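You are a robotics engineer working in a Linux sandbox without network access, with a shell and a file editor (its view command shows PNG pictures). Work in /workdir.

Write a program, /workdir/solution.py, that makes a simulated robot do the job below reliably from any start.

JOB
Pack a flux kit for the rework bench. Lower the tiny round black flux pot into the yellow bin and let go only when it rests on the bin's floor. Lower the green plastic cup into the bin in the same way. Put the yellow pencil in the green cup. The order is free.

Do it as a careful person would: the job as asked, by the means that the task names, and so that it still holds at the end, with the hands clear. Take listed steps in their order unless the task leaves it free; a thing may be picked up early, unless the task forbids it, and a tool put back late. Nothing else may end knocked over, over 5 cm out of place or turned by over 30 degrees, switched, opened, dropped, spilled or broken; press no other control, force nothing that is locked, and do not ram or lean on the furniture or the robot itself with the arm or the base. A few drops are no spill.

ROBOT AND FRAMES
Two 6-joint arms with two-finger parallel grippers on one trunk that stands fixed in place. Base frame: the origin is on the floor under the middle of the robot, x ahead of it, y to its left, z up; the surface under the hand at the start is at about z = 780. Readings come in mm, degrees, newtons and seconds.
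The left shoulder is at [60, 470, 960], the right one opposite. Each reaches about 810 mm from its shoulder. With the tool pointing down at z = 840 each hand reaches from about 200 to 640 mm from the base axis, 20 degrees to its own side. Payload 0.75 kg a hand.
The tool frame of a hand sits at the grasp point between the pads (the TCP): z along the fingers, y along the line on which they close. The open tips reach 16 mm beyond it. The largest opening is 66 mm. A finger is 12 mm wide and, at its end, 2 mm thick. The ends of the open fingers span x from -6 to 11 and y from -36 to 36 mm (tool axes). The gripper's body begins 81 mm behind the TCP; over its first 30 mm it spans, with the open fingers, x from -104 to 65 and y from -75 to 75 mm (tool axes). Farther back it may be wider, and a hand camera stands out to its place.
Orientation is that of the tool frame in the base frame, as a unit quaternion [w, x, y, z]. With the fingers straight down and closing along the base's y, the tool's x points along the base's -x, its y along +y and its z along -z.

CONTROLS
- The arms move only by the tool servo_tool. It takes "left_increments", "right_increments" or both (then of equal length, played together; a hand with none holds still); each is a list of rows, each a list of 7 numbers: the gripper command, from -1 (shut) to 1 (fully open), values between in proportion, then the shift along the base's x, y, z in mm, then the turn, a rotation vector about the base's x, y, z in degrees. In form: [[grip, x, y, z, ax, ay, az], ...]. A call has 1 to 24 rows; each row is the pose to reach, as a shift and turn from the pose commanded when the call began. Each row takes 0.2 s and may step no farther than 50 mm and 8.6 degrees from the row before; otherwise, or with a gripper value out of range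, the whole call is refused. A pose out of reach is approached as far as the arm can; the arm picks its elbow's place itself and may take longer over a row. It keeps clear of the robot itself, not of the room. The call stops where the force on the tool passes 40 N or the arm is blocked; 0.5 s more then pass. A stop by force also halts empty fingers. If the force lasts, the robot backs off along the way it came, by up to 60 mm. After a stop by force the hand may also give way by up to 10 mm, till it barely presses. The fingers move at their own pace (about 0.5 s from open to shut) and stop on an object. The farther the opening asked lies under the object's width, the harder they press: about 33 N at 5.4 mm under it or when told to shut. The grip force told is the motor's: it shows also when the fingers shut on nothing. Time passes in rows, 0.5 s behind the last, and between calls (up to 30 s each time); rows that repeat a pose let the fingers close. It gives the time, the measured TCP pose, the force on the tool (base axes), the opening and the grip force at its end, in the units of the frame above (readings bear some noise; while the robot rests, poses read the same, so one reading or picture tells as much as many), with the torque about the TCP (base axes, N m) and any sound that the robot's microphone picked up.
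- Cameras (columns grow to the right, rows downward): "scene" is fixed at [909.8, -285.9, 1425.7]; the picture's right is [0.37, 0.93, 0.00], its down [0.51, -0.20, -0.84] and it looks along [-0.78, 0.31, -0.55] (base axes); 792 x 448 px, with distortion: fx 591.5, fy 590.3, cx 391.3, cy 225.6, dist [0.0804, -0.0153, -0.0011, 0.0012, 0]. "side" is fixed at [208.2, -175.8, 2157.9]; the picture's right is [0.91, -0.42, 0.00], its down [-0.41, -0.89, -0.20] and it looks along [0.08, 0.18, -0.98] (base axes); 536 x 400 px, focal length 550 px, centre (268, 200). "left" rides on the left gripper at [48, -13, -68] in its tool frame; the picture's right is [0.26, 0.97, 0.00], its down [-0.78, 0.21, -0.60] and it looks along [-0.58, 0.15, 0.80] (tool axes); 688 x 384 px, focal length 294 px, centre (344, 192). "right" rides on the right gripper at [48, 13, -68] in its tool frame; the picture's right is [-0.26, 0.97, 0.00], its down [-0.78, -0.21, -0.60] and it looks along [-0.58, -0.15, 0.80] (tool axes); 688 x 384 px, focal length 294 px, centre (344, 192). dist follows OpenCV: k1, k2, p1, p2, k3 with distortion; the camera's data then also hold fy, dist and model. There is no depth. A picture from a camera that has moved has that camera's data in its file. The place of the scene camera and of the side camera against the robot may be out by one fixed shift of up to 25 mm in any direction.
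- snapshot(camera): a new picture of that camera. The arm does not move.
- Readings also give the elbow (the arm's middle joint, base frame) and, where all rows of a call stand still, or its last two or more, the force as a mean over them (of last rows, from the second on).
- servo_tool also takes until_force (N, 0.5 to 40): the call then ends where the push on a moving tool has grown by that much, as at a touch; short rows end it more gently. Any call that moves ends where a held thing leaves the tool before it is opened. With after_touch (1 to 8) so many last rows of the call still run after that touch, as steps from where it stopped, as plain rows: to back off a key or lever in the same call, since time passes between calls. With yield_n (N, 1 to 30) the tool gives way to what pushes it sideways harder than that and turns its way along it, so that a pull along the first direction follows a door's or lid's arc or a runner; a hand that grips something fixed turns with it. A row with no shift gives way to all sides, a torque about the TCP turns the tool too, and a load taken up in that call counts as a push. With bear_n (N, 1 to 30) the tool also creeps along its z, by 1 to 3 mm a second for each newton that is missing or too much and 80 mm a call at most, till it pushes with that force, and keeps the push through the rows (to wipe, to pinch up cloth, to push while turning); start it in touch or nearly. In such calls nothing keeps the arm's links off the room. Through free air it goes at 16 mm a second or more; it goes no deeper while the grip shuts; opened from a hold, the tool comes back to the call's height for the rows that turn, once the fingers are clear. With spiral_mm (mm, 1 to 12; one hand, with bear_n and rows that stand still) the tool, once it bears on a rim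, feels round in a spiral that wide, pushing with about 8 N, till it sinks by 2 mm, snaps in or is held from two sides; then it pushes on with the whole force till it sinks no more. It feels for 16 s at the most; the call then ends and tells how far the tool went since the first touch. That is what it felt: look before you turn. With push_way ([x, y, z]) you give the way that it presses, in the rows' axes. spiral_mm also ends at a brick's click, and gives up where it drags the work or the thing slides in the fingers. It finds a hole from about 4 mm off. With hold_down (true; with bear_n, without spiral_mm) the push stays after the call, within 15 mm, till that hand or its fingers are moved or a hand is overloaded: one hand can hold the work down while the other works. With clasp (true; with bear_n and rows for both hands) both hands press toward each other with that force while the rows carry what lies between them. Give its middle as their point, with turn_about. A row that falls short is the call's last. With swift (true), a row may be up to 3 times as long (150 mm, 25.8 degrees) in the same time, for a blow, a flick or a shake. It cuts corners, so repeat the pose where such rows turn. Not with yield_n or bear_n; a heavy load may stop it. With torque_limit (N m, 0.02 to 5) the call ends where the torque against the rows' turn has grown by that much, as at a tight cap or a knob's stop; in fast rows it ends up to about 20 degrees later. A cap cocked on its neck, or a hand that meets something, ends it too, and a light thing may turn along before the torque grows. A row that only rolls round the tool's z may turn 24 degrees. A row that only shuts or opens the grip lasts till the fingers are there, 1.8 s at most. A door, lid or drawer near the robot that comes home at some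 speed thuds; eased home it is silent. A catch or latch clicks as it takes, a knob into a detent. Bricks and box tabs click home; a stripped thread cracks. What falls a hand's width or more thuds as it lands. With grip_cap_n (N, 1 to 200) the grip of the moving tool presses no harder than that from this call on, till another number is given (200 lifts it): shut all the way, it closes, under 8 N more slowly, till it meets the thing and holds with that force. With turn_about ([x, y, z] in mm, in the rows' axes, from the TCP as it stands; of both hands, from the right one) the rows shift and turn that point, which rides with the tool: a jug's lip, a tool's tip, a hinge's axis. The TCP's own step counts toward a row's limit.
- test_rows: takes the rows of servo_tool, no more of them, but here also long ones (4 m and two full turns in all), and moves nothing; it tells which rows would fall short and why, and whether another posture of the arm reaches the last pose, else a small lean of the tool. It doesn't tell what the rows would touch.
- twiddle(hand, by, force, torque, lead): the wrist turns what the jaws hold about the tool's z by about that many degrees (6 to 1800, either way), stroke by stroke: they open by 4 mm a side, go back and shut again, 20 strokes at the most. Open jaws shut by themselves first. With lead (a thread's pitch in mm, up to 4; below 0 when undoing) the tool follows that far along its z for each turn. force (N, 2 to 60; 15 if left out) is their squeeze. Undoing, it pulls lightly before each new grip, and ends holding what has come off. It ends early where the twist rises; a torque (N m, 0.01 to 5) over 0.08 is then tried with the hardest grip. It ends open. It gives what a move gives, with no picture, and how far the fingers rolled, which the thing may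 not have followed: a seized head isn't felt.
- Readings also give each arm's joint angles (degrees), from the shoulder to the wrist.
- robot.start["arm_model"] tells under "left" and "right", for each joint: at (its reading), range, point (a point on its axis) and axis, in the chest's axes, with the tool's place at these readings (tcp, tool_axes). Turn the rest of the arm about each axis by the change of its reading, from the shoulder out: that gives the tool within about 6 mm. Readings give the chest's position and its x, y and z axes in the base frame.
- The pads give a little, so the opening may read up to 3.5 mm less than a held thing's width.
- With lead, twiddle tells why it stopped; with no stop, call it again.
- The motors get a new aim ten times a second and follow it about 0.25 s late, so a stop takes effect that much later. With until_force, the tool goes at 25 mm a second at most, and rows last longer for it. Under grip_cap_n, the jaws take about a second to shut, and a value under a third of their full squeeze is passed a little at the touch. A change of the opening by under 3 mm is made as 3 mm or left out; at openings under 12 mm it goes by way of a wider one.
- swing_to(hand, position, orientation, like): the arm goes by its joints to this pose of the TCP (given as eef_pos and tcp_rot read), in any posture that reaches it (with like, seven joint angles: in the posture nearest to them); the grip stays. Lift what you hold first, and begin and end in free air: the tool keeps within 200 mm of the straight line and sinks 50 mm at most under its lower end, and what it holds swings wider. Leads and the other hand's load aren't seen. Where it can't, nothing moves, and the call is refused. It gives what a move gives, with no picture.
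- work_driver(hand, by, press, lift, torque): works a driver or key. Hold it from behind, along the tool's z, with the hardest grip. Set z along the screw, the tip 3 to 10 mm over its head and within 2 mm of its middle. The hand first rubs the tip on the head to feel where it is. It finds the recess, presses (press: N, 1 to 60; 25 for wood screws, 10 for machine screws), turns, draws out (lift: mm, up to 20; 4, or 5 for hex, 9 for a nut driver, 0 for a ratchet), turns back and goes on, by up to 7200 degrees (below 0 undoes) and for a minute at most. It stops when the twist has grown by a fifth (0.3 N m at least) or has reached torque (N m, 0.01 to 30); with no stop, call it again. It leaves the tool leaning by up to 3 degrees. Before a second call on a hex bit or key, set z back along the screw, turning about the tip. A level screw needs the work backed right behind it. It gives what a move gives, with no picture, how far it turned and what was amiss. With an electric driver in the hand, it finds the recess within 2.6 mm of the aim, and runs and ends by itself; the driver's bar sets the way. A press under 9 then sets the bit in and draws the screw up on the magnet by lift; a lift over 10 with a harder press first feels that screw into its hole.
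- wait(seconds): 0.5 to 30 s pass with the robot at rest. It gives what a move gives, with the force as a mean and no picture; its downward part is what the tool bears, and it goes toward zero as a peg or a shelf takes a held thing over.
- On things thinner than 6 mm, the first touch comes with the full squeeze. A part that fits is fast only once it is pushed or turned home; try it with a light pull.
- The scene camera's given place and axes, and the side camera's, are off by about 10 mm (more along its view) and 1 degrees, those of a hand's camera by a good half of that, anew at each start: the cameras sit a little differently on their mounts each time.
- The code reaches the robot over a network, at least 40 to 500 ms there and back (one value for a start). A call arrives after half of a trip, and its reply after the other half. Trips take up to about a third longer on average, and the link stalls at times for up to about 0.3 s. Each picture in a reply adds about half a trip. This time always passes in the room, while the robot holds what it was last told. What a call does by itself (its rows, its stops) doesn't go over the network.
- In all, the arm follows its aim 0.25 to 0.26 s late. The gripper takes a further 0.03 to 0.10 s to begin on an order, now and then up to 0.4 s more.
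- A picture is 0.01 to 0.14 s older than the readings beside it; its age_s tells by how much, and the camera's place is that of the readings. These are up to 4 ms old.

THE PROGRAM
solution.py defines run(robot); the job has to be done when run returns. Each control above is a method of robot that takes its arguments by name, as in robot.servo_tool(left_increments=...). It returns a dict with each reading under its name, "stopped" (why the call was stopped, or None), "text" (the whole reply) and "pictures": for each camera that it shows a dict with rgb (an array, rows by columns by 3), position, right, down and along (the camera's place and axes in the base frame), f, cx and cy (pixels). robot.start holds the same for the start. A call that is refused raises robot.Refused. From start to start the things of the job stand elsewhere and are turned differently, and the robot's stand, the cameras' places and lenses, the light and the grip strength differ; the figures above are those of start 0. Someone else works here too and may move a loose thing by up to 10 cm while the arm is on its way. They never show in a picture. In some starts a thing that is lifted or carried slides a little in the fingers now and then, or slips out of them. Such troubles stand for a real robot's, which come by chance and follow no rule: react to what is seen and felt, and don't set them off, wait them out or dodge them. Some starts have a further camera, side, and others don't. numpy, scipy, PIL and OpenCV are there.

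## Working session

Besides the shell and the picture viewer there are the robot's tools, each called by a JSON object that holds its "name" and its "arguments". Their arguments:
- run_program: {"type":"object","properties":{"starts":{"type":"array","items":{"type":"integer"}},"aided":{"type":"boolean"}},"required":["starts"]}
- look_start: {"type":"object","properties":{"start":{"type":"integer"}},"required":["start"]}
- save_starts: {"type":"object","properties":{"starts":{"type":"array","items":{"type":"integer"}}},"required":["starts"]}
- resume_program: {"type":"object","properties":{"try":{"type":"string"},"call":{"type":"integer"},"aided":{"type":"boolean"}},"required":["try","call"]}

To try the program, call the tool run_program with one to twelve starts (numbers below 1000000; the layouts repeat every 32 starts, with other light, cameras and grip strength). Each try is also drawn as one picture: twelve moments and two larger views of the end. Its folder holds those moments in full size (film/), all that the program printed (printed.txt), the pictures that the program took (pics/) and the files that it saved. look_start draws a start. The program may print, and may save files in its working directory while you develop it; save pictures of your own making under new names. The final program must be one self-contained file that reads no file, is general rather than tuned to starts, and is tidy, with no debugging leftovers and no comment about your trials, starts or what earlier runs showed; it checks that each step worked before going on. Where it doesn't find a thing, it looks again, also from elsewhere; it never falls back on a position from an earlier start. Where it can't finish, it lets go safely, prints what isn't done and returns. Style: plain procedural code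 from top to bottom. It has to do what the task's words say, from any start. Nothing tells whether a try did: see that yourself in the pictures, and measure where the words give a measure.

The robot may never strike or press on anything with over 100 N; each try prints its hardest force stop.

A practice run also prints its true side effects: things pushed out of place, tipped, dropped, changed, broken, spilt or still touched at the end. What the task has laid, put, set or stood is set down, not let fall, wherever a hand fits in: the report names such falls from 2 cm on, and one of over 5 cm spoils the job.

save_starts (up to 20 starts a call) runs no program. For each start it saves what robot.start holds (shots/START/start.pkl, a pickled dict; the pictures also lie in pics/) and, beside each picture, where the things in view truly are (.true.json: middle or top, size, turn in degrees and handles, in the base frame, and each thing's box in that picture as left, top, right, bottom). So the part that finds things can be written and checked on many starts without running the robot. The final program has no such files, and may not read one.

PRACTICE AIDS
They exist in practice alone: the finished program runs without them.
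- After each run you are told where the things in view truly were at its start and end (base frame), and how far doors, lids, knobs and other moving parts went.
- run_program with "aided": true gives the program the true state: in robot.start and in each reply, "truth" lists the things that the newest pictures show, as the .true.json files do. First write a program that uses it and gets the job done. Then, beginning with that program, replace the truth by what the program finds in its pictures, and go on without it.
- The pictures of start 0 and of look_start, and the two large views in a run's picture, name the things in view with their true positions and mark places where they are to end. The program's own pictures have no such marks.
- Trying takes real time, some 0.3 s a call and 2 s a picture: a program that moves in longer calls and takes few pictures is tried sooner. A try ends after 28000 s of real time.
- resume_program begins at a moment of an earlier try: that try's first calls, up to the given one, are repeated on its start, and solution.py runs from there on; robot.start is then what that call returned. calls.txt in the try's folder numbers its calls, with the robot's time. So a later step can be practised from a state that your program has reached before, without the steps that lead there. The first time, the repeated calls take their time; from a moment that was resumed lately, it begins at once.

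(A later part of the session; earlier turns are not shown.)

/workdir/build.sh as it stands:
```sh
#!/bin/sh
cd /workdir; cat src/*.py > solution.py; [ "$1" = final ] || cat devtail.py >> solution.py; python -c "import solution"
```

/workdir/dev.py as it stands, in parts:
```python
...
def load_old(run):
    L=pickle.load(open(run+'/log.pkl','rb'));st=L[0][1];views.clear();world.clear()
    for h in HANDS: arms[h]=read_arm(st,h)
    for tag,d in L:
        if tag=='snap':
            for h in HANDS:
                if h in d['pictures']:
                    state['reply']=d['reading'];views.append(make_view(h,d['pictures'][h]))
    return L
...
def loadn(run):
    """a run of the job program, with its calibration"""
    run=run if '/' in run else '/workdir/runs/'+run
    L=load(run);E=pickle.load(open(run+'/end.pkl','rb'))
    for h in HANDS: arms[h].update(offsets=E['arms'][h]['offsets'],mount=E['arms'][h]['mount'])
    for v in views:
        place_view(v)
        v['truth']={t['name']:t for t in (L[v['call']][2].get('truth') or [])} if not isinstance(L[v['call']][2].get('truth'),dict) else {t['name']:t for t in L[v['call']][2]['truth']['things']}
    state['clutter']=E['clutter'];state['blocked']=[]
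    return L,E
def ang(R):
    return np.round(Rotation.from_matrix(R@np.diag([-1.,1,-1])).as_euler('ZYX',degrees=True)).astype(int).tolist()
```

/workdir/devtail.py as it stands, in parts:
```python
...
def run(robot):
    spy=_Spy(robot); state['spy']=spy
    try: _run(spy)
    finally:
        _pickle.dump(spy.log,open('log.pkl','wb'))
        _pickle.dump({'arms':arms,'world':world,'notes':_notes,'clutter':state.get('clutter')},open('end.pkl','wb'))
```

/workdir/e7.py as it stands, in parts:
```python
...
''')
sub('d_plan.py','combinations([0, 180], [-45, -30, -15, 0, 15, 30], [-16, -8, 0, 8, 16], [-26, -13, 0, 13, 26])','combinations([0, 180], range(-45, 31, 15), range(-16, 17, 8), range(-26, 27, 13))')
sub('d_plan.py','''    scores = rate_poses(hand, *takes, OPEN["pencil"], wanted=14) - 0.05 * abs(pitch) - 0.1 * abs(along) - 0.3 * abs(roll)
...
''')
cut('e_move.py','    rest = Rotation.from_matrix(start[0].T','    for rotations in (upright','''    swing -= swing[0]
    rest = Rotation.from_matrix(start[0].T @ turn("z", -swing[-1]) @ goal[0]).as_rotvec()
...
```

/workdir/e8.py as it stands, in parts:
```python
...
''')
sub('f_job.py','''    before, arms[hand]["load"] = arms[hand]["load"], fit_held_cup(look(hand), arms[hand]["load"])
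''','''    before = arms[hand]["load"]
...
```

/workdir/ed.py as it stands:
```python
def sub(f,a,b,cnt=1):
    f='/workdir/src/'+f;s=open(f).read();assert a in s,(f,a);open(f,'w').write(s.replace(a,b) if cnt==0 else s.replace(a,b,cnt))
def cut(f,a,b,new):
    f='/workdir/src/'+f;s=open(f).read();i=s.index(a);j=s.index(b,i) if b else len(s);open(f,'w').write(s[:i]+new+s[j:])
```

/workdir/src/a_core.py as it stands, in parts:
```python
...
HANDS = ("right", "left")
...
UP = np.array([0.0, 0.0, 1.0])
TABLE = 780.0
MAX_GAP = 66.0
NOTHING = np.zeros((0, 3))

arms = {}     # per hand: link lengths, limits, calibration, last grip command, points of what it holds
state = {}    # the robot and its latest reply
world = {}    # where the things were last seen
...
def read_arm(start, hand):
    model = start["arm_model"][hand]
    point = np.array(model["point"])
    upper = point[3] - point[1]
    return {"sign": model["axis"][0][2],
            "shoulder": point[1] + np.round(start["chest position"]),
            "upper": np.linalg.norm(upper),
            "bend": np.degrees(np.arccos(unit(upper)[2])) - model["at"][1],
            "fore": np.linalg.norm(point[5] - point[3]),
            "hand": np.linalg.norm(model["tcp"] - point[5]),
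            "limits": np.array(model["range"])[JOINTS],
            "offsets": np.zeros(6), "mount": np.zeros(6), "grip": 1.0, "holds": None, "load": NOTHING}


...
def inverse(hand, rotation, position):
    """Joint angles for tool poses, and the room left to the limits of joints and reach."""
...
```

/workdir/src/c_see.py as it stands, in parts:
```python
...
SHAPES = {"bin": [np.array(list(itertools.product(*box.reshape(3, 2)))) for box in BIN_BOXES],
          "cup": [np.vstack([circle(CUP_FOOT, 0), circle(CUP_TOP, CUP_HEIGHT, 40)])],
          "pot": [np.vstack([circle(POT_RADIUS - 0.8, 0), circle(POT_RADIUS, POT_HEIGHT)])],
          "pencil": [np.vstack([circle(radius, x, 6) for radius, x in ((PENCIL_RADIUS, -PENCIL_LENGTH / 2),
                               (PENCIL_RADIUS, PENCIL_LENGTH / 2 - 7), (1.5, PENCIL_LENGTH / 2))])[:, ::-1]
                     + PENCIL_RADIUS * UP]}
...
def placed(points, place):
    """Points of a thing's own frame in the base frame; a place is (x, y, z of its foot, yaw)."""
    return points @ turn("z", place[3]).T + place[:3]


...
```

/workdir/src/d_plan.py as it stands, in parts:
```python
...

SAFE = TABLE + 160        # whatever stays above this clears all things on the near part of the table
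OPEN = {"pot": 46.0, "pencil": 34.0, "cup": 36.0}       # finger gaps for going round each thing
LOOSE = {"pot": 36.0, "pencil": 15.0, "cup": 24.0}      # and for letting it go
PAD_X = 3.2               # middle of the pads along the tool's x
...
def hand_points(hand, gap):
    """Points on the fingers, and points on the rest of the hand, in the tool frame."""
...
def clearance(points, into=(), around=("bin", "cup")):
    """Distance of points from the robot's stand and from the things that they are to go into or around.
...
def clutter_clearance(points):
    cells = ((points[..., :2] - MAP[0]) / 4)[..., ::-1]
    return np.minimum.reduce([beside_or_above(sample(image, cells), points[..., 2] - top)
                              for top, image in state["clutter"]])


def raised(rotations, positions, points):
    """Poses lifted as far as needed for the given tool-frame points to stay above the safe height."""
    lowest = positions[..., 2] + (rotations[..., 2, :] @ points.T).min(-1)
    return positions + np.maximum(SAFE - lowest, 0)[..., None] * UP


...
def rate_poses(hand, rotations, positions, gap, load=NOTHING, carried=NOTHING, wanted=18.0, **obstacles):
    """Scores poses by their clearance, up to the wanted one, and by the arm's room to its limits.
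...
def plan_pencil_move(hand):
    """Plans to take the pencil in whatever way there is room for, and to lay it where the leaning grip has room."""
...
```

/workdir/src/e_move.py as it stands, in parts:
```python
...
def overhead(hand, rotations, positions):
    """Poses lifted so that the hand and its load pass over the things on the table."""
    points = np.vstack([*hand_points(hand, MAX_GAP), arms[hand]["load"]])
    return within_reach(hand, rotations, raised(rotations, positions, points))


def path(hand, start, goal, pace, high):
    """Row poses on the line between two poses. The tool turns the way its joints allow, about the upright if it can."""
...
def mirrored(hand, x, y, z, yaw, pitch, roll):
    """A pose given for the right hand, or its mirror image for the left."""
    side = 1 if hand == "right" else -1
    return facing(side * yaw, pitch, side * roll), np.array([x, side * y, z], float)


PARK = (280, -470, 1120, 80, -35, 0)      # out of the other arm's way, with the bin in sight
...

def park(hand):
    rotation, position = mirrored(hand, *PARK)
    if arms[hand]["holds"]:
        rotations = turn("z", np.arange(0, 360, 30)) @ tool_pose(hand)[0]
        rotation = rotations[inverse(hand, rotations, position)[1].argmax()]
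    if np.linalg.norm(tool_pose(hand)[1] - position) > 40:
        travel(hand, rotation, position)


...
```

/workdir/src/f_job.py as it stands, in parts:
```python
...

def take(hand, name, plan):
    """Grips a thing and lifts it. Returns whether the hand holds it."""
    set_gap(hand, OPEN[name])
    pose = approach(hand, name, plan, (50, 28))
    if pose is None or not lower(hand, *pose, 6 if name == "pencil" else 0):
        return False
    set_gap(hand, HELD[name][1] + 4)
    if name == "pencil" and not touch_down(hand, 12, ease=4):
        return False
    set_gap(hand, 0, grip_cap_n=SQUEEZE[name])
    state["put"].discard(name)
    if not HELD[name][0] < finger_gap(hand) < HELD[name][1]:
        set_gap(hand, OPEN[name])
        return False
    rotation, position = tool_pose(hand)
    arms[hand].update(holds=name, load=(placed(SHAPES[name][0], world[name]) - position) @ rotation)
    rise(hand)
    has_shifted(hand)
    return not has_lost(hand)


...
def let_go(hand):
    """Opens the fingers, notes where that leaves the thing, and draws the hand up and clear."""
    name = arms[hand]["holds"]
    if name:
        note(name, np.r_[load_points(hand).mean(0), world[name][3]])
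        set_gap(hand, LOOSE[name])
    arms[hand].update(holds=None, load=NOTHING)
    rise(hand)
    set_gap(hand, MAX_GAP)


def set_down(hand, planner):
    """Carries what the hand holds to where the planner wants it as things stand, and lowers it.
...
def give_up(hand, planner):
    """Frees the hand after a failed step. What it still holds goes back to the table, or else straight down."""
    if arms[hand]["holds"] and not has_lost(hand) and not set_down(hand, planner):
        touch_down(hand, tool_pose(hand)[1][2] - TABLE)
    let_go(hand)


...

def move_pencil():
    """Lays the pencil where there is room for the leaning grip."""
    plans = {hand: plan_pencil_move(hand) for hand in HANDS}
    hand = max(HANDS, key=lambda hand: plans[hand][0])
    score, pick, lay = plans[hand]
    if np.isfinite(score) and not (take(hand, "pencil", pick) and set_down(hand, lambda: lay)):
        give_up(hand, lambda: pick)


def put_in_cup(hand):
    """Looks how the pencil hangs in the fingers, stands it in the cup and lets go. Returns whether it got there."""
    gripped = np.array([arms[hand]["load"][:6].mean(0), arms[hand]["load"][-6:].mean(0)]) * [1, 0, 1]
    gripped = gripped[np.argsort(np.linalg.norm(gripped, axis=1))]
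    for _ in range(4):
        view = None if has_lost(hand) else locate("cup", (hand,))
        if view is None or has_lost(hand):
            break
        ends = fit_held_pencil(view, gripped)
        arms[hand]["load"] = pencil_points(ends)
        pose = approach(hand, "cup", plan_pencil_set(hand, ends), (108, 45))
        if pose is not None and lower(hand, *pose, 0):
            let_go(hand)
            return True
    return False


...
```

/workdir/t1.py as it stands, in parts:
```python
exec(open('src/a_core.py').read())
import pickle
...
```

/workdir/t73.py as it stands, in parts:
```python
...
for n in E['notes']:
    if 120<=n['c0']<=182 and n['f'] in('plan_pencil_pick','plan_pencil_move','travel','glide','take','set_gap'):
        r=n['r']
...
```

```bash
cd /workdir && cat > t75.py <<'EOF'
from dev import *
from multiprocessing import Pool
def job(run):
    L=pickle.load(open(run+'/log.pkl','rb'));E=pickle.load(open(run+'/end.pkl','rb'))
    arms.update(E['arms']);N=E['notes'];out=[];state['clutter']=E['clutter'];state['blocked']=[]
    for n in N:
        if n['f']!='plan_pencil_move' or not np.isfinite(n['r'][0]): continue
        if n['r'][0]<max(m['r'][0] for m in N if m['f']==n['f'] and m['c0']==n['c0']): continue
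        hand=n['a'][0];_,pick,lay=n['r'];world.clear();world.update(n['world'])
        load=(placed(SHAPES['pencil'][0],world['pencil'])-pick[2])@pick[1]
        poses=path(hand,*[(p[1],p[2]+35*UP) for p in(pick,lay)],10.0,False)
        s=rate_poses(hand,*poses,LOOSE['pencil'],load,around=('bin','cup','pot'))
        pts=np.vstack([*hand_points(hand,15),load]);spots=poses[1][:,None]+pts@np.swapaxes(poses[0],1,2)
        out.append(f"{run.split('/')[-1]} {hand} pick {pick[0]:.0f} {ang(pick[1])} {pick[2][:2].round()} lay {lay[0]:.0f} {ang(lay[1])[0]} {lay[2][:2].round()} low {s.min():.0f} free {clearance(spots).min():.0f} clutter {clutter_clearance(spots).min():.0f} room {inverse(hand,*poses)[1].min():.0f}")
    return out
with Pool(2) as p: print('\n'.join(sum(p.map(job,[r for r in sorted(glob.glob('/workdir/runs/02[012356]_*'))],1),[])))
EOF
python t75.py
```

```text
020_start40 left pick 28 [-36, 0, 0] [472. 227.] lay 26 -80 [477. 277.] low 28 free 24 clutter 109 room 36
020_start43 left pick 28 [42, 0, 0] [451. 236.] lay 27 -80 [459. 257.] low 28 free 40 clutter 69 room 40
020_start47 left pick 28 [-3, 0, 0] [486. 112.] lay 26 -80 [481. 117.] low 28 free 25 clutter 52 room 21
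020_start49 left pick 28 [-31, 0, 0] [270. 305.] lay 26 40 [300. 302.] low 28 free 36 clutter 56 room 26
020_start50 left pick 25 [59, 0, 0] [553. 171.] lay 26 100 [529. 203.] low 26 free 28 clutter 76 room 13
021_start64 left pick 23 [-89, 0, -16] [248. 316.] lay 26 -120 [276. 315.] low 28 free 36 clutter 72 room 40
021_start70 left pick 25 [-69, 15, -8] [251. 330.] lay 26 18 [359. 323.] low 28 free 37 clutter 60 room 40
021_start72 left pick 28 [-36, 0, 0] [477. 223.] lay 26 -80 [477. 277.] low 28 free 26 clutter 109 room 35
021_start82 left pick 26 [60, 0, 0] [553. 172.] lay 26 100 [549. 203.] low 26 free 46 clutter 76 room 13
022_start75 left pick 28 [42, 0, 0] [451. 236.] lay 27 -80 [459. 257.] low 28 free 41 clutter 69 room 40
022_start79 left pick 28 [-3, 0, 0] [486. 111.] lay 26 -80 [481. 117.] low 28 free 25 clutter 51 room 21
022_start81 left pick 28 [-31, 0, 0] [269. 305.] lay 26 40 [299. 302.] low 28 free 35 clutter 55 room 26
022_start96 left pick 27 [-85, 15, 0] [256. 332.] lay 26 60 [386. 422.] low 21 free 12 clutter 58 room 37
023_start101 left pick 28 [-53, 0, 0] [271. 255.] lay 26 40 [322. 262.] low 28 free 43 clutter 71 room 28
023_start102 left pick 25 [-69, 15, -8] [250. 330.] lay 26 18 [359. 323.] low 28 free 36 clutter 44 room 40
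023_start104 left pick 28 [-36, 0, 0] [476. 223.] lay 26 -80 [477. 277.] low 28 free 26 clutter 109 room 36
023_start107 left pick 28 [42, 0, 0] [450. 237.] lay 27 -80 [459. 257.] low 28 free 41 clutter 69 room 40
023_start79 left pick 28 [-3, 0, 0] [486. 112.] lay 26 -80 [481. 117.] low 28 free 25 clutter 51 room 21
025_start20 left pick 19 [4, 14, -17] [553. 287.] lay 25 56 [494. 367.] low 28 free 25 clutter 43 room 22
026_start52 left pick 19 [4, 14, -17] [553. 287.] lay 25 56 [488. 367.] low 28 free 24 clutter 43 room 22
026_start53 left pick 26 [-37, 0, 0] [347. 270.] lay 25 -120 [389. 308.] low 28 free 42 clutter 96 room 32
026_start53 left pick 27 [-42, 0, 0] [338. 174.] lay 25 -160 [363. 179.] low 26 free 16 clutter 120 room 37
026_start58 left pick 29 [-40, 0, 0] [460. 232.] lay 26 100 [451. 243.] low 29 free 110 clutter 62 room 38
026_start60 left pick 28 [-19, 0, 0] [376. 299.] lay 25 60 [461. 343.] low 28 free 28 clutter 40 room 33
```

```bash
cd /workdir && cat > /tmp/p.py <<'EOF'
from ed import *
sub('a_core.py','''arms = {}     # per hand: link lengths, limits, calibration, last grip command, points of what it holds
''','''arms = {}     # per hand: link lengths, limits, calibration, last grip command, what it holds, level of its travel
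''')
sub('a_core.py','''MAX_GAP = 66.0
''','''SAFE = TABLE + 160                   # whatever stays above this clears all things on the near part of the table
MAX_GAP = 66.0
''')
sub('a_core.py','''"grip": 1.0, "holds": None, "load": NOTHING}''','''"grip": 1.0, "holds": None, "load": NOTHING, "level": SAFE}''')
sub('d_plan.py','''SAFE = TABLE + 160        # whatever stays above this clears all things on the near part of the table
''','')
sub('d_plan.py','''def raised(rotations, positions, points):
    """Poses lifted as far as needed for the given tool-frame points to stay above the safe height."""''','''def raised(rotations, positions, points, level=SAFE):
    """Poses lifted as far as needed for the given tool-frame points to stay above a level."""''')
sub('d_plan.py','np.maximum(SAFE - lowest, 0)','np.maximum(level - lowest, 0)')
sub('e_move.py','raised(rotations, positions, points))','raised(rotations, positions, points, arms[hand]["level"]))')
sub('e_move.py','''def park(hand):
    rotation, position = mirrored(hand, *PARK)
''','''def park(hand):
    arms[hand]["level"] = SAFE
    rotation, position = mirrored(hand, *PARK)
''')
sub('f_job.py','''def take(hand, name, plan):
    """Grips a thing and lifts it. Returns whether the hand holds it."""''','''def take(hand, name, plan, level=SAFE):
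    """Grips a thing and lifts it to the level at which it is to be carried. Returns whether the hand holds it."""''')
sub('f_job.py','''load=(placed(SHAPES[name][0], world[name]) - position) @ rotation)''','''load=(placed(SHAPES[name][0], world[name]) - position) @ rotation, level=level)''')
sub('f_job.py','''arms[hand].update(holds=None, load=NOTHING)''','''arms[hand].update(holds=None, load=NOTHING, level=SAFE)''')
cut('f_job.py','def move_pencil():','def put_in_cup(','''def move_pencil():
    """Lays the pencil where there is room for the leaning grip. It is carried low if nothing stands in the way."""
    plans = {hand: plan_pencil_move(hand) for hand in HANDS}
    hand = max(HANDS, key=lambda hand: plans[hand][0])
    score, pick, lay = plans[hand]
    if np.isinf(score):
        return
    load = (placed(SHAPES["pencil"][0], world["pencil"]) - pick[2]) @ pick[1]
    low_way = path(hand, (pick[1], pick[2] + 30 * UP), (lay[1], lay[2] + 30 * UP), 10.0, False)
    level = TABLE + 30 if rate_poses(hand, *low_way, LOOSE["pencil"], load).min() > 24 else SAFE
    if not (take(hand, "pencil", pick, level) and set_down(hand, lambda: lay)):
        give_up(hand, lambda: pick)


''')
EOF
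PYTHONPATH=. python /tmp/p.py && ./build.sh && awk 'length>120' src/*.py
```

```text
(no output)
```

{"name": "run_program", "arguments": {"starts": [53,136,139,143,145,146,128,134,133,84,85,92], "aided": true}}

```text
start 53: the program ran to its end; ended at 461 s after 333 calls; force stops 0; side effects: none; picture: runs/027_start53/film.png
truly, at the start (base frame, mm): flux pot middle [415.0, -415.0, 789.0], turned 120.0 degrees; parts bin middle [391.0, -99.0, 843.0], turned 173.0 degrees; plastic cup middle [454.0, 156.0, 833.0], turned -33.0 degrees; pencil middle [349.0, 266.0, 784.0], turned 143.0 degrees; build list middle [560.0, -57.0, 780.0], its own corners [[518.0, 55.0, 780.0], [489.0, -153.0, 780.0], [603.0, -169.0, 780.0], [632.0, 39.0, 780.0]], 100% lying open; glue box middle [320.0, -468.0, 789.0], turned -90.0 degrees
truly, at the end (base frame, mm): flux pot middle [431.0, -111.0, 793.0], turned 2.0 degrees; parts bin middle [391.0, -99.0, 843.0], turned 173.0 degrees; plastic cup middle [374.0, -86.0, 837.0], turned 5.0 degrees; pencil middle [376.0, -87.0, 824.0], turned -143.0 degrees; glue box middle [320.0, -468.0, 789.0], turned -90.0 degrees; circuit board middle [535.0, -505.0, 790.0], turned -55.0 degrees; circuit board middle [540.0, -450.0, 790.0], turned -90.0 degrees; open watch head middle [535.0, -505.0, 789.0], turned -90.0 degrees; open watch head middle [540.0, -450.0, 789.0], turned -90.0 degrees; case back middle [530.0, -570.0, 785.0], turned -90.0 degrees
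truly, parts that move: test jig power switch slides from 0 (shut) to 12 (open) mm: 0 at the start, 0 to 0 on the way, 0 at the end; test jig flash button slides from 0 (shut) to 2 (open) mm: -0 at the start, -0 to -0 on the way, -0 at the end; top gift box lid turns from 0 (shut) to 150 (open) degrees: -0 at the start, -0 to -0 on the way, -0 at the end; middle gift box lid turns from 0 (shut) to 150 (open) degrees: -0 at the start, -0 to -0 on the way, -0 at the end; bottom gift box lid turns from 0 (shut) to 150 (open) degrees: -0 at the start, -0 to -0 on the way, -0 at the end; first part of the holed strap turns from -40 (shut) to 40 (open) degrees: 0.3 at the start, 0.3 to 0.3 on the way, 0.3 at the end; first part of the stud strap turns from -40 (shut) to 40 (open) degrees: -0.3 at the start, -0.3 to -0.3 on the way, -0.3 at the end; test jig test button slides from 0 (shut) to 2 (open) mm: -0 at the start, -0 to -0 on the way, -0 at the end
The flux kit is packed.

start 136: the program ran to its end; ended at 660 s after 375 calls; force stops 0; side effects: none; picture: runs/027_start136/film.png
truly, at the start (base frame, mm): flux pot middle [388.0, -273.0, 789.0], turned 138.0 degrees; parts bin middle [426.0, -96.0, 843.0], turned 170.0 degrees; plastic cup middle [370.0, 156.0, 833.0], turned 65.0 degrees; pencil middle [480.0, 226.0, 784.0], turned -36.0 degrees
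truly, at the end (base frame, mm): flux pot middle [512.0, -49.0, 793.0], turned -2.0 degrees; parts bin middle [473.0, -40.0, 843.0], turned 170.0 degrees; plastic cup middle [476.0, 10.0, 837.0], turned 116.0 degrees; pencil middle [473.0, 10.0, 824.0], turned -69.0 degrees; glue box middle [420.0, -418.0, 789.0], turned -90.0 degrees
truly, parts that move: top gift box lid turns from 0 (shut) to 150 (open) degrees: -0 at the start, -0 to -0 on the way, -0 at the end; middle gift box lid turns from 0 (shut) to 150 (open) degrees: -0 at the start, -0 to -0 on the way, -0 at the end; bottom gift box lid turns from 0 (shut) to 150 (open) degrees: -0 at the start, -0 to -0 on the way, -0 at the end; test jig power switch slides from 0 (shut) to 12 (open) mm: 0 at the start, 0 to 0 on the way, 0 at the end; test jig test button slides from 0 (shut) to 2 (open) mm: -0 at the start, -0 to -0 on the way, -0 at the end; test jig erase button slides from 0 (shut) to 2 (open) mm: -0 at the start, -0 to -0 on the way, -0 at the end; test jig flash button slides from 0 (shut) to 2 (open) mm: -0 at the start, -0 to -0 on the way, -0 at the end; test jig clamp turns from 0 (shut) to 100 (open) degrees: -0 at the start, -0 to -0 on the way, -0 at the end
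The flux kit is packed.

start 139: the program ran to its end; ended at 470 s after 297 calls; force stops 0; side effects: none; picture: runs/027_start139/film.png
truly, at the start (base frame, mm): flux pot middle [244.0, -286.0, 789.0], turned 100.0 degrees; parts bin middle [331.0, -31.0, 843.0], turned -83.0 degrees; plastic cup middle [351.0, 143.0, 833.0], turned 64.0 degrees; pencil middle [453.0, 235.0, 784.0], turned 42.0 degrees; build list middle [560.0, -7.0, 780.0], its own corners [[518.0, 105.0, 780.0], [489.0, -103.0, 780.0], [603.0, -119.0, 780.0], [632.0, 89.0, 780.0]], 100% lying open
truly, at the end (base frame, mm): flux pot middle [340.0, -70.0, 793.0], turned -145.0 degrees; parts bin middle [331.0, -31.0, 843.0], turned -83.0 degrees; plastic cup middle [278.0, -50.0, 837.0], turned 68.0 degrees; pencil middle [270.0, -63.0, 831.0], turned -132.0 degrees; glue box middle [320.0, -418.0, 789.0], turned -90.0 degrees; circuit board middle [535.0, -455.0, 790.0], turned -55.0 degrees; test jig power switch middle [545.0, 391.0, 827.0], slid to 0.0 (shut 0.0, open 12.0); open watch head middle [535.0, -455.0, 789.0], turned -90.0 degrees; case back middle [530.0, -520.0, 785.0], turned -90.0 degrees; circuit board middle [540.0, -400.0, 790.0], turned -90.0 degrees; open watch head middle [540.0, -400.0, 789.0], turned -90.0 degrees; smudged case back middle [530.0, -568.0, 785.0], turned -90.0 degrees
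truly, parts that move: test jig power switch slides from 0 (shut) to 12 (open) mm: 0 at the start, 0 to 0 on the way, 0 at the end; test jig flash button slides from 0 (shut) to 2 (open) mm: -0 at the start, -0 to -0 on the way, -0 at the end; test jig test button slides from 0 (shut) to 2 (open) mm: -0 at the start, -0 to -0 on the way, -0 at the end; test jig erase button slides from 0 (shut) to 2 (open) mm: -0 at the start, -0 to -0 on the way, -0 at the end; top gift box lid turns from 0 (shut) to 150 (open) degrees: -0 at the start, -0 to -0 on the way, -0 at the end; middle gift box lid turns from 0 (shut) to 150 (open) degrees: -0 at the start, -0 to -0 on the way, -0 at the end; bottom gift box lid turns from 0 (shut) to 150 (open) degrees: -0 at the start, -0 to -0 on the way, -0 at the end; first part of the holed strap turns from -40 (shut) to 40 (open) degrees: 0.3 at the start, 0.3 to 0.3 on the way, 0.3 at the end
The flux kit is packed.

start 143: the program ran to its end; ended at 698 s after 363 calls; force stops 0; side effects: none; picture: runs/027_start143/film.png
truly, at the start (base frame, mm): flux pot middle [454.0, -287.0, 789.0], turned 96.0 degrees; parts bin middle [383.0, -145.0, 843.0], turned -95.0 degrees; plastic cup middle [346.0, 133.0, 833.0], turned 130.0 degrees; pencil middle [482.0, 117.0, 784.0], turned -2.0 degrees; glue box middle [370.0, -418.0, 789.0], turned -90.0 degrees
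truly, at the end (base frame, mm): flux pot middle [383.0, -187.0, 793.0], turned -109.0 degrees; parts bin middle [383.0, -145.0, 843.0], turned -95.0 degrees; plastic cup middle [329.0, -152.0, 837.0], turned -145.0 degrees; pencil middle [333.0, -150.0, 824.0], turned -78.0 degrees; glue box middle [370.0, -418.0, 789.0], turned -90.0 degrees; test jig power switch middle [595.0, 391.0, 827.0], slid to 0.0 (shut 0.0, open 12.0)
truly, parts that move: top gift box lid turns from 0 (shut) to 150 (open) degrees: -0 at the start, -0 to -0 on the way, -0 at the end; test jig power switch slides from 0 (shut) to 12 (open) mm: 0 at the start, 0 to 0 on the way, 0 at the end; middle gift box lid turns from 0 (shut) to 150 (open) degrees: -0 at the start, -0 to -0 on the way, -0 at the end; bottom gift box lid turns from 0 (shut) to 150 (open) degrees: -0 at the start, -0 to -0 on the way, -0 at the end; test jig test button slides from 0 (shut) to 2 (open) mm: -0 at the start, -0 to -0 on the way, -0 at the end; test jig erase button slides from 0 (shut) to 2 (open) mm: -0 at the start, -0 to -0 on the way, -0 at the end; test jig flash button slides from 0 (shut) to 2 (open) mm: -0 at the start, -0 to -0 on the way, -0 at the end; test jig clamp turns from 0 (shut) to 100 (open) degrees: -0 at the start, -0 to -0 on the way, -0 at the end
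The flux kit is packed.

start 145: the program ran to its end; ended at 591 s after 357 calls; force stops 0; side effects: none; picture: runs/027_start145/film.png
truly, at the start (base frame, mm): flux pot middle [457.0, -254.0, 789.0], turned 146.0 degrees; parts bin middle [329.0, -33.0, 843.0], turned -51.0 degrees; plastic cup middle [391.0, 160.0, 833.0], turned -60.0 degrees; pencil middle [263.0, 311.0, 784.0], turned 149.0 degrees; glue box middle [320.0, -368.0, 789.0], turned -90.0 degrees; build list middle [560.0, 43.0, 780.0], its own corners [[518.0, 155.0, 780.0], [489.0, -53.0, 780.0], [603.0, -69.0, 780.0], [632.0, 139.0, 780.0]], 100% lying open; test jig power switch middle [545.0, 441.0, 827.0], slid to 0.0 (shut 0.0, open 12.0); test jig erase button middle [584.0, 391.0, 821.0], slid to -0.0 (shut 0.0, open 2.0)
truly, at the end (base frame, mm): flux pot middle [343.0, -80.0, 793.0], turned -10.0 degrees; parts bin middle [329.0, -33.0, 843.0], turned -51.0 degrees; plastic cup middle [356.0, 3.0, 837.0], turned 62.0 degrees; pencil middle [355.0, 2.0, 824.0], turned -23.0 degrees; glue box middle [320.0, -368.0, 789.0], turned -90.0 degrees; test jig power switch middle [545.0, 441.0, 827.0], slid to 0.0 (shut 0.0, open 12.0); case back middle [530.0, -470.0, 785.0], turned -90.0 degrees; smudged case back middle [530.0, -518.0, 785.0], turned -90.0 degrees; circuit board middle [535.0, -405.0, 790.0], turned -55.0 degrees; open watch head middle [535.0, -405.0, 789.0], turned -90.0 degrees; test jig flash button middle [584.0, 479.0, 821.0], slid to -0.0 (shut 0.0, open 2.0); test jig test button middle [584.0, 435.0, 821.0], slid to -0.0 (shut 0.0, open 2.0); test jig erase button middle [584.0, 391.0, 821.0], slid to -0.0 (shut 0.0, open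 2.0); circuit board middle [540.0, -350.0, 790.0], turned -90.0 degrees; open watch head middle [540.0, -350.0, 789.0], turned -90.0 degrees
truly, parts that move: test jig power switch slides from 0 (shut) to 12 (open) mm: 0 at the start, 0 to 0 on the way, 0 at the end; test jig erase button slides from 0 (shut) to 2 (open) mm: -0 at the start, -0 to -0 on the way, -0 at the end; test jig flash button slides from 0 (shut) to 2 (open) mm: -0 at the start, -0 to -0 on the way, -0 at the end; test jig test button slides from 0 (shut) to 2 (open) mm: -0 at the start, -0 to -0 on the way, -0 at the end; top gift box lid turns from 0 (shut) to 150 (open) degrees: -0 at the start, -0 to -0 on the way, -0 at the end; bottom gift box lid turns from 0 (shut) to 150 (open) degrees: -0 at the start, -0 to -0 on the way, -0 at the end; test jig clamp turns from 0 (shut) to 100 (open) degrees: -0 at the start, -0 to -0 on the way, -0 at the end; first part of the stud strap turns from -40 (shut) to 40 (open) degrees: -0.3 at the start, -0.3 to -0.3 on the way, -0.3 at the end
The flux kit is packed.

start 146: the program ran to its end; ended at 542 s after 374 calls; force stops 0; side effects: none; picture: runs/027_start146/film.png
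truly, at the start (base frame, mm): flux pot middle [508.0, -249.0, 789.0], turned 160.0 degrees; parts bin middle [439.0, -76.0, 843.0], turned -176.0 degrees; plastic cup middle [399.0, 235.0, 833.0], turned 17.0 degrees; pencil middle [549.0, 168.0, 784.0], turned -121.0 degrees
truly, at the end (base frame, mm): flux pot middle [532.0, -7.0, 793.0], turned 84.0 degrees; parts bin middle [488.0, -9.0, 843.0], turned -176.0 degrees; plastic cup middle [490.0, -33.0, 837.0], turned 76.0 degrees; pencil middle [494.0, -30.0, 824.0], turned 131.0 degrees; glue box middle [420.0, -418.0, 789.0], turned -90.0 degrees
truly, parts that move: top gift box lid turns from 0 (shut) to 150 (open) degrees: -0 at the start, -0 to -0 on the way, -0 at the end; middle gift box lid turns from 0 (shut) to 150 (open) degrees: -0 at the start, -0 to -0 on the way, -0 at the end; test jig power switch slides from 0 (shut) to 12 (open) mm: 0 at the start, 0 to 0 on the way, 0 at the end; test jig test button slides from 0 (shut) to 2 (open) mm: -0 at the start, -0 to -0 on the way, -0 at the end; test jig erase button slides from 0 (shut) to 2 (open) mm: -0 at the start, -0 to -0 on the way, -0 at the end; test jig flash button slides from 0 (shut) to 2 (open) mm: -0 at the start, -0 to -0 on the way, -0 at the end; test jig clamp turns from 0 (shut) to 100 (open) degrees: -0 at the start, -0 to -0 on the way, -0 at the end; first part of the stud strap turns from -40 (shut) to 40 (open) degrees: -0.3 at the start, -0.3 to -0.3 on the way, -0.3 at the end
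The flux kit is packed.

start 128: the program ran to its end; ended at 493 s after 337 calls; force stops 0; side effects: none; picture: runs/027_start128/film.png
truly, at the start (base frame, mm): flux pot middle [332.0, -262.0, 789.0], turned -106.0 degrees; parts bin middle [364.0, -55.0, 843.0], turned 159.0 degrees; plastic cup middle [385.0, 213.0, 833.0], turned 149.0 degrees; pencil middle [253.0, 332.0, 784.0], turned -85.0 degrees; build list middle [560.0, 43.0, 780.0], its own corners [[518.0, 155.0, 780.0], [489.0, -53.0, 780.0], [603.0, -69.0, 780.0], [632.0, 139.0, 780.0]], 100% lying open; glue box middle [320.0, -368.0, 789.0], turned -90.0 degrees
truly, at the end (base frame, mm): flux pot middle [406.0, -75.0, 793.0], turned 115.0 degrees; parts bin middle [364.0, -55.0, 843.0], turned 159.0 degrees; plastic cup middle [355.0, -45.0, 837.0], turned -156.0 degrees; pencil middle [356.0, -44.0, 824.0], turned -80.0 degrees; glue box middle [320.0, -368.0, 789.0], turned -90.0 degrees; case back middle [530.0, -470.0, 785.0], turned -90.0 degrees; smudged case back middle [530.0, -518.0, 785.0], turned -90.0 degrees; circuit board middle [535.0, -405.0, 790.0], turned -55.0 degrees; open watch head middle [535.0, -405.0, 789.0], turned -90.0 degrees; circuit board middle [540.0, -350.0, 790.0], turned -90.0 degrees; open watch head middle [540.0, -350.0, 789.0], turned -90.0 degrees; test jig flash button middle [584.0, 479.0, 821.0], slid to -0.0 (shut 0.0, open 2.0); test jig test button middle [584.0, 435.0, 821.0], slid to -0.0 (shut 0.0, open 2.0)
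truly, parts that move: test jig power switch slides from 0 (shut) to 12 (open) mm: 0 at the start, 0 to 0 on the way, 0 at the end; test jig flash button slides from 0 (shut) to 2 (open) mm: -0 at the start, -0 to -0 on the way, -0 at the end; test jig test button slides from 0 (shut) to 2 (open) mm: -0 at the start, -0 to -0 on the way, -0 at the end; test jig erase button slides from 0 (shut) to 2 (open) mm: -0 at the start, -0 to -0 on the way, -0 at the end; top gift box lid turns from 0 (shut) to 150 (open) degrees: -0 at the start, -0 to -0 on the way, -0 at the end; middle gift box lid turns from 0 (shut) to 150 (open) degrees: -0 at the start, -0 to -0 on the way, -0 at the end; bottom gift box lid turns from 0 (shut) to 150 (open) degrees: -0 at the start, -0 to -0 on the way, -0 at the end; test jig clamp turns from 0 (shut) to 100 (open) degrees: -0 at the start, -0 to -0 on the way, -0 at the end
The flux kit is packed.

start 134: the program ran to its end; ended at 564 s after 326 calls; force stops 0; side effects: none; picture: runs/027_start134/film.png
truly, at the start (base frame, mm): flux pot middle [313.0, -256.0, 789.0], turned -45.0 degrees; parts bin middle [304.0, -102.0, 843.0], turned -1.0 degrees; plastic cup middle [292.0, 91.0, 833.0], turned 44.0 degrees; pencil middle [249.0, 331.0, 784.0], turned 112.0 degrees; build list middle [560.0, -57.0, 780.0], its own corners [[518.0, 55.0, 780.0], [489.0, -153.0, 780.0], [603.0, -169.0, 780.0], [632.0, 39.0, 780.0]], 100% lying open; test jig power switch middle [545.0, 341.0, 827.0], slid to 0.0 (shut 0.0, open 12.0); test jig erase button middle [584.0, 291.0, 821.0], slid to -0.0 (shut 0.0, open 2.0)
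truly, at the end (base frame, mm): flux pot middle [349.0, -118.0, 793.0], turned -146.0 degrees; parts bin middle [304.0, -102.0, 843.0], turned -1.0 degrees; plastic cup middle [319.0, -57.0, 837.0], turned 112.0 degrees; pencil middle [323.0, -56.0, 824.0], turned -86.0 degrees; glue box middle [320.0, -468.0, 789.0], turned -90.0 degrees; test jig power switch middle [545.0, 341.0, 827.0], slid to 0.0 (shut 0.0, open 12.0); open watch head middle [540.0, -450.0, 789.0], turned -90.0 degrees; test jig flash button middle [584.0, 379.0, 821.0], slid to -0.0 (shut 0.0, open 2.0); charger power switch middle [537.0, 649.0, 817.0], slid to 0.0 (shut 0.0, open 12.0); charger middle [565.0, 565.0, 797.0], turned -90.0 degrees; test jig test button middle [584.0, 335.0, 821.0], slid to -0.0 (shut 0.0, open 2.0); smudged case back middle [530.0, -618.0, 785.0], turned -90.0 degrees
truly, parts that move: test jig power switch slides from 0 (shut) to 12 (open) mm: 0 at the start, 0 to 0 on the way, 0 at the end; test jig erase button slides from 0 (shut) to 2 (open) mm: -0 at the start, -0 to -0 on the way, -0 at the end; test jig flash button slides from 0 (shut) to 2 (open) mm: -0 at the start, -0 to -0 on the way, -0 at the end; charger power switch slides from 0 (shut) to 12 (open) mm: 0 at the start, 0 to 0 on the way, 0 at the end; top gift box lid turns from 0 (shut) to 150 (open) degrees: -0 at the start, -0 to -0 on the way, -0 at the end; middle gift box lid turns from 0 (shut) to 150 (open) degrees: -0 at the start, -0 to -0 on the way, -0 at the end; bottom gift box lid turns from 0 (shut) to 150 (open) degrees: -0 at the start, -0 to -0 on the way, -0 at the end; first part of the holed strap turns from -40 (shut) to 40 (open) degrees: 0.3 at the start, 0.3 to 0.3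 on the way, 0.3 at the end
The flux kit is packed.

start 133: the program ran to its end; ended at 374 s after 264 calls; force stops 0; side effects: none; picture: runs/027_start133/film.png
truly, at the start (base frame, mm): flux pot middle [456.0, -379.0, 789.0], turned -22.0 degrees; parts bin middle [355.0, -133.0, 843.0], turned -173.0 degrees; plastic cup middle [350.0, 90.0, 833.0], turned -20.0 degrees; pencil middle [256.0, 325.0, 784.0], turned 137.0 degrees; build list middle [560.0, -7.0, 780.0], its own corners [[518.0, 105.0, 780.0], [489.0, -103.0, 780.0], [603.0, -119.0, 780.0], [632.0, 89.0, 780.0]], 100% lying open
truly, at the end (base frame, mm): flux pot middle [392.0, -133.0, 793.0], turned 10.0 degrees; parts bin middle [355.0, -133.0, 843.0], turned -173.0 degrees; plastic cup middle [366.0, -178.0, 837.0], turned -91.0 degrees; pencil middle [368.0, -177.0, 824.0], turned 134.0 degrees; glue box middle [320.0, -418.0, 789.0], turned -90.0 degrees; circuit board middle [535.0, -455.0, 790.0], turned -55.0 degrees; open watch head middle [535.0, -455.0, 789.0], turned -90.0 degrees; case back middle [530.0, -520.0, 785.0], turned -90.0 degrees; test jig power switch middle [545.0, 391.0, 827.0], slid to 0.0 (shut 0.0, open 12.0); circuit board middle [540.0, -400.0, 790.0], turned -90.0 degrees; open watch head middle [540.0, -400.0, 789.0], turned -90.0 degrees; smudged case back middle [530.0, -568.0, 785.0], turned -90.0 degrees; test jig flash button middle [584.0, 429.0, 821.0], slid to -0.0 (shut 0.0, open 2.0); soldering mat middle [585.0, -475.0, 782.0], turned -90.0 degrees; test jig test button middle [584.0, 385.0, 821.0], slid to -0.0 (shut 0.0, open 2.0)
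truly, parts that move: test jig power switch slides from 0 (shut) to 12 (open) mm: 0 at the start, 0 to 0 on the way, 0 at the end; test jig test button slides from 0 (shut) to 2 (open) mm: -0 at the start, -0 to -0 on the way, -0 at the end; bottom gift box lid turns from 0 (shut) to 150 (open) degrees: -0 at the start, -0 to -0 on the way, -0 at the end; first part of the holed strap turns from -40 (shut) to 40 (open) degrees: 0.3 at the start, 0.3 to 0.3 on the way, 0.3 at the end; top gift box lid turns from 0 (shut) to 150 (open) degrees: -0 at the start, -0 to -0 on the way, -0 at the end; middle gift box lid turns from 0 (shut) to 150 (open) degrees: -0 at the start, -0 to -0 on the way, -0 at the end; test jig erase button slides from 0 (shut) to 2 (open) mm: -0 at the start, -0 to -0 on the way, -0 at the end; test jig flash button slides from 0 (shut) to 2 (open) mm: -0 at the start, -0 to -0 on the way, -0 at the end
The flux kit is packed.

start 84: the program ran to its end; ended at 474 s after 335 calls; force stops 0; side effects: none; picture: runs/027_start84/film.png
truly, at the start (base frame, mm): flux pot middle [488.0, -291.0, 789.0], turned 169.0 degrees; parts bin middle [419.0, -73.0, 843.0], turned 81.0 degrees; plastic cup middle [516.0, 209.0, 833.0], turned 109.0 degrees; pencil middle [523.0, 277.0, 784.0], turned -172.0 degrees; glue box middle [420.0, -368.0, 789.0], turned -90.0 degrees
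truly, at the end (base frame, mm): flux pot middle [410.0, -116.0, 793.0], turned -23.0 degrees; parts bin middle [419.0, -73.0, 843.0], turned 81.0 degrees; plastic cup middle [444.0, -81.0, 837.0], turned 129.0 degrees; pencil middle [444.0, -82.0, 824.0], turned 105.0 degrees; glue box middle [420.0, -368.0, 789.0], turned -90.0 degrees
truly, parts that move: top gift box lid turns from 0 (shut) to 150 (open) degrees: -0 at the start, -0 to -0 on the way, -0 at the end; middle gift box lid turns from 0 (shut) to 150 (open) degrees: -0 at the start, -0 to -0 on the way, -0 at the end; test jig power switch slides from 0 (shut) to 12 (open) mm: 0 at the start, 0 to 0 on the way, 0 at the end; test jig erase button slides from 0 (shut) to 2 (open) mm: -0 at the start, -0 to -0 on the way, -0 at the end; test jig test button slides from 0 (shut) to 2 (open) mm: -0 at the start, -0 to -0 on the way, -0 at the end; test jig flash button slides from 0 (shut) to 2 (open) mm: -0 at the start, -0 to -0 on the way, -0 at the end; test jig clamp turns from 0 (shut) to 100 (open) degrees: -0 at the start, -0 to -0 on the way, -0 at the end; first part of the stud strap turns from -40 (shut) to 40 (open) degrees: -0.3 at the start, -0.3 to -0.3 on the way, -0.3 at the end
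The flux kit is packed.

start 85: the program ran to its end; ended at 568 s after 397 calls; force stops 0; side effects: none; picture: runs/027_start85/film.png
truly, at the start (base frame, mm): flux pot middle [415.0, -415.0, 789.0], turned 120.0 degrees; parts bin middle [391.0, -99.0, 843.0], turned 173.0 degrees; plastic cup middle [454.0, 156.0, 833.0], turned -33.0 degrees; pencil middle [349.0, 266.0, 784.0], turned 143.0 degrees; test jig power switch middle [545.0, 341.0, 827.0], slid to 0.0 (shut 0.0, open 12.0); test jig erase button middle [584.0, 291.0, 821.0], slid to -0.0 (shut 0.0, open 2.0); test jig test button middle [584.0, 335.0, 821.0], slid to -0.0 (shut 0.0, open 2.0); build list middle [560.0, -57.0, 780.0], its own corners [[518.0, 55.0, 780.0], [489.0, -153.0, 780.0], [603.0, -169.0, 780.0], [632.0, 39.0, 780.0]], 100% lying open; test jig flash button middle [584.0, 379.0, 821.0], slid to -0.0 (shut 0.0, open 2.0)
truly, at the end (base frame, mm): flux pot middle [426.0, -109.0, 793.0], turned 111.0 degrees; parts bin middle [391.0, -99.0, 843.0], turned 173.0 degrees; plastic cup middle [387.0, -134.0, 837.0], turned 1.0 degrees; pencil middle [387.0, -135.0, 824.0], turned 54.0 degrees; glue box middle [320.0, -468.0, 789.0], turned -90.0 degrees; circuit board middle [535.0, -505.0, 790.0], turned -55.0 degrees; open watch head middle [535.0, -505.0, 789.0], turned -90.0 degrees; circuit board middle [540.0, -450.0, 790.0], turned -90.0 degrees; open watch head middle [540.0, -450.0, 789.0], turned -90.0 degrees; case back middle [530.0, -570.0, 785.0], turned -90.0 degrees; test jig power switch middle [545.0, 341.0, 827.0], slid to 0.0 (shut 0.0, open 12.0)
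truly, parts that move: test jig power switch slides from 0 (shut) to 12 (open) mm: 0 at the start, 0 to 0 on the way, 0 at the end; test jig erase button slides from 0 (shut) to 2 (open) mm: -0 at the start, -0 to -0 on the way, -0 at the end; test jig test button slides from 0 (shut) to 2 (open) mm: -0 at the start, -0 to -0 on the way, -0 at the end; test jig flash button slides from 0 (shut) to 2 (open) mm: -0 at the start, -0 to -0 on the way, -0 at the end; top gift box lid turns from 0 (shut) to 150 (open) degrees: -0 at the start, -0 to -0 on the way, -0 at the end; middle gift box lid turns from 0 (shut) to 150 (open) degrees: -0 at the start, -0 to -0 on the way, -0 at the end; bottom gift box lid turns from 0 (shut) to 150 (open) degrees: -0 at the start, -0 to -0 on the way, -0 at the end; first part of the holed strap turns from -40 (shut) to 40 (open) degrees: 0.3 at the start, 0.3 to 0.3 on the way, 0.3 at the end
The flux kit is packed.

start 92: the program ran to its end; ended at 545 s after 337 calls; force stops 0; side effects: none; picture: runs/027_start92/film.png
truly, at the start (base frame, mm): flux pot middle [356.0, -249.0, 789.0], turned 10.0 degrees; parts bin middle [345.0, -80.0, 843.0], turned 128.0 degrees; plastic cup middle [288.0, 203.0, 833.0], turned -131.0 degrees; pencil middle [376.0, 296.0, 784.0], turned -19.0 degrees; build list middle [560.0, 43.0, 780.0], its own corners [[518.0, 155.0, 780.0], [489.0, -53.0, 780.0], [603.0, -69.0, 780.0], [632.0, 139.0, 780.0]], 100% lying open; glue box middle [320.0, -368.0, 789.0], turned -90.0 degrees
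truly, at the end (base frame, mm): flux pot middle [371.0, -119.0, 793.0], turned 175.0 degrees; parts bin middle [345.0, -80.0, 843.0], turned 128.0 degrees; plastic cup middle [347.0, -76.0, 837.0], turned -79.0 degrees; pencil middle [345.0, -78.0, 824.0], turned 110.0 degrees; glue box middle [320.0, -368.0, 789.0], turned -90.0 degrees; test jig power switch middle [545.0, 441.0, 827.0], slid to 0.0 (shut 0.0, open 12.0); circuit board middle [535.0, -405.0, 790.0], turned -55.0 degrees; open watch head middle [535.0, -405.0, 789.0], turned -90.0 degrees; circuit board middle [540.0, -350.0, 790.0], turned -90.0 degrees
truly, parts that move: test jig power switch slides from 0 (shut) to 12 (open) mm: 0 at the start, 0 to 0 on the way, 0 at the end; test jig flash button slides from 0 (shut) to 2 (open) mm: -0 at the start, -0 to -0 on the way, -0 at the end; test jig test button slides from 0 (shut) to 2 (open) mm: -0 at the start, -0 to -0 on the way, -0 at the end; test jig erase button slides from 0 (shut) to 2 (open) mm: -0 at the start, -0 to -0 on the way, -0 at the end; top gift box lid turns from 0 (shut) to 150 (open) degrees: -0 at the start, -0 to -0 on the way, -0 at the end; bottom gift box lid turns from 0 (shut) to 150 (open) degrees: -0 at the start, -0 to -0 on the way, -0 at the end; test jig clamp turns from 0 (shut) to 100 (open) degrees: -0 at the start, -0 to -0 on the way, -0 at the end; second part of the stud strap turns from -40 (shut) to 40 (open) degrees: -0.1 at the start, -0.1 to -0.1 on the way, -0.1 at the end
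The flux kit is packed.
```

```bash
cd /workdir && cp -r src bak/src_027 && python ev.py '027_*' | cut -c1-190
```

```text
027_start128
  85 pack_pot/take/set_gap: pot [332, -262, 789]->[335, -260, 789] yaw -106->-106 tilt 0->0
027_start133
  0 calib 349
  155 pack_pencil/take/rise: pencil in hand [27.  2. 38.]->[20.  3. 42.] tilt 2->12 gap 6.5
  251 pack_cup/set_down/let_go/set_gap: cup [357, -180, 839]->[367, -178, 837] yaw -124->-91 tilt 6->0
027_start134
027_start136
  68 pack_pot/take/approach/lower: bin [426, -96, 843]->[466, -48, 843] yaw 170->170 tilt 0->0
  69 pack_pot/take/approach/lower: bin [466, -48, 843]->[473, -40, 843] yaw 170->170 tilt 0->0
  75 FAIL check_bin ['right'] 
  77 bin_has_moved None
  132 pack_pot/set_down/lower h=9 err [-2.5 -2.1 -5.2]
  149 pack_pot/set_down/let_go/rise: pot [514, -46, 793]->[512, -49, 793] yaw -5->-2 tilt 0->0
  204 pack_pencil/move_pencil/set_down/lower h=9 err [-3.7  1.  -2.2]
  216 pack_pencil/move_pencil/set_down/let_go/rise: pencil [477, 279, 784]->[474, 279, 784] yaw -80->-80 tilt 0->0
  255 pack_pencil/take/set_gap: pencil in hand [-15.  -2.  40.]->[-16.   3.  40.] tilt 0->1 gap 6.2
027_start139
  142 pack_pencil/move_pencil/take/approach/lower: pencil [453, 235, 784]->[395, 244, 784] yaw 42->44 tilt 0->0
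  143 pack_pencil/move_pencil/take/approach/look: pencil [395, 244, 784]->[391, 245, 784] yaw 44->43 tilt 0->0
  145 FAIL fit_edges ['pencil', 'view30'] 
  186 pack_pencil/take/rise: pencil in hand [-9.  2. 34.]->[-6.  2. 37.] tilt 0->36 gap 5.8
027_start143
  72 pack_pot/take/approach/lower: pot [454, -287, 789]->[453, -295, 789] yaw 96->96 tilt 0->0
  73 pack_pot/take/approach/look: pot [453, -295, 789]->[449, -373, 789] yaw 96->96 tilt 0->0
  75 FAIL fit_edges ['pot', 'view20'] 
  308 cup SHIFTED
  313 cup SHIFTED
027_start145
  71 pack_pot/take/approach/lower: pot [457, -254, 789]->[454, -249, 789] yaw 146->146 tilt 0->0
  72 pack_pot/take/approach/lower: pot [454, -249, 789]->[418, -176, 789] yaw 146->156 tilt 0->0
  75 FAIL fit_edges ['pot', 'view20'] 
  77 FAIL look_for ['pot'] 
  201 pack_pencil/move_pencil/set_down/let_go/rise: pencil [296, 305, 784]->[292, 309, 784] yaw -139->-140 tilt 0->60
027_start146
  0 calib 381
  68 pack_pot/take/approach/lower: bin [439, -76, 843]->[475, -27, 843] yaw -176->-176 tilt 0->0
  69 pack_pot/take/approach/lower: bin [475, -27, 843]->[489, -9, 843] yaw -176->-176 tilt 0->0
  75 FAIL check_bin ['right'] 
  77 bin_has_moved None
  317 cup SHIFTED
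  338 pack_cup/set_down/lower h=18 err [-2.5  1.2 -6. ]
027_start53
  174 pack_pencil/move_pencil/set_down/let_go/rise: pencil [382, 299, 784]->[379, 301, 784] yaw 60->64 tilt 0->0
  272 pack_cup/take/rise: cup in hand [ 19. -32.  43.]->[ 16. -36.  45.] tilt 5->12 gap 2.6
  274 cup SHIFTED
  294 pack_cup/set_down/lower h=18 err [0.7 0.1 4.8]
027_start84
  281 pack_cup/take/rise: cup in hand [27. 32. 37.]->[23. 30. 46.] tilt 8->12 gap 2.8
  283 cup SHIFTED
027_start85
  71 pack_pot/take/approach/lower: pot [415, -415, 789]->[432, -436, 789] yaw 120->119 tilt 0->0
  72 pack_pot/take/approach/lower: pot [432, -436, 789]->[466, -475, 789] yaw 119->118 tilt 0->0
  75 FAIL fit_edges ['pot', 'view20'] 
  104 pack_pot/set_down/travel: pot in hand [15. -1. 12.]->[13. -3. 22.] tilt 2->2 gap 18.6
  169 FAIL set_down ['left', 'fn'] 
  169 FAIL travel ['left'] 
  169 pack_pencil/move_pencil/set_down/travel STOP stopped in row 18 (left hand): the held thing left the tool; the commanded pose is now the measured one
  169 ['heard: thud']
  169 pack_pencil/move_pencil/set_down/travel: pencil [343, 269, 815]->[506, 262, 784] yaw 143->90 tilt 2->60
  176 FAIL look_for ['pencil'] 
  181 FAIL look_for ['pencil'] 
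  210 pack_pencil/move_pencil/take/set_gap: pencil [506, 262, 784]->[503, 262, 784] yaw 90->85 tilt 60->60
  278 pack_pencil/take/rise: pencil in hand [-13.   1.  39.]->[ 2.  0. 48.] tilt 63->83 gap 5.5
  381 pack_cup/set_down/let_go/set_gap: cup [378, -132, 839]->[387, -135, 837] yaw -20->-1 tilt 6->0
027_start92
  85 pack_pot/take/set_gap: pot [356, -249, 789]->[354, -251, 789] yaw 10->9 tilt 0->1
  215 pack_pencil/take/rise: pencil in hand [-14.   0.  38.]->[-3. -1. 43.] tilt 60->58 gap 6.6
```

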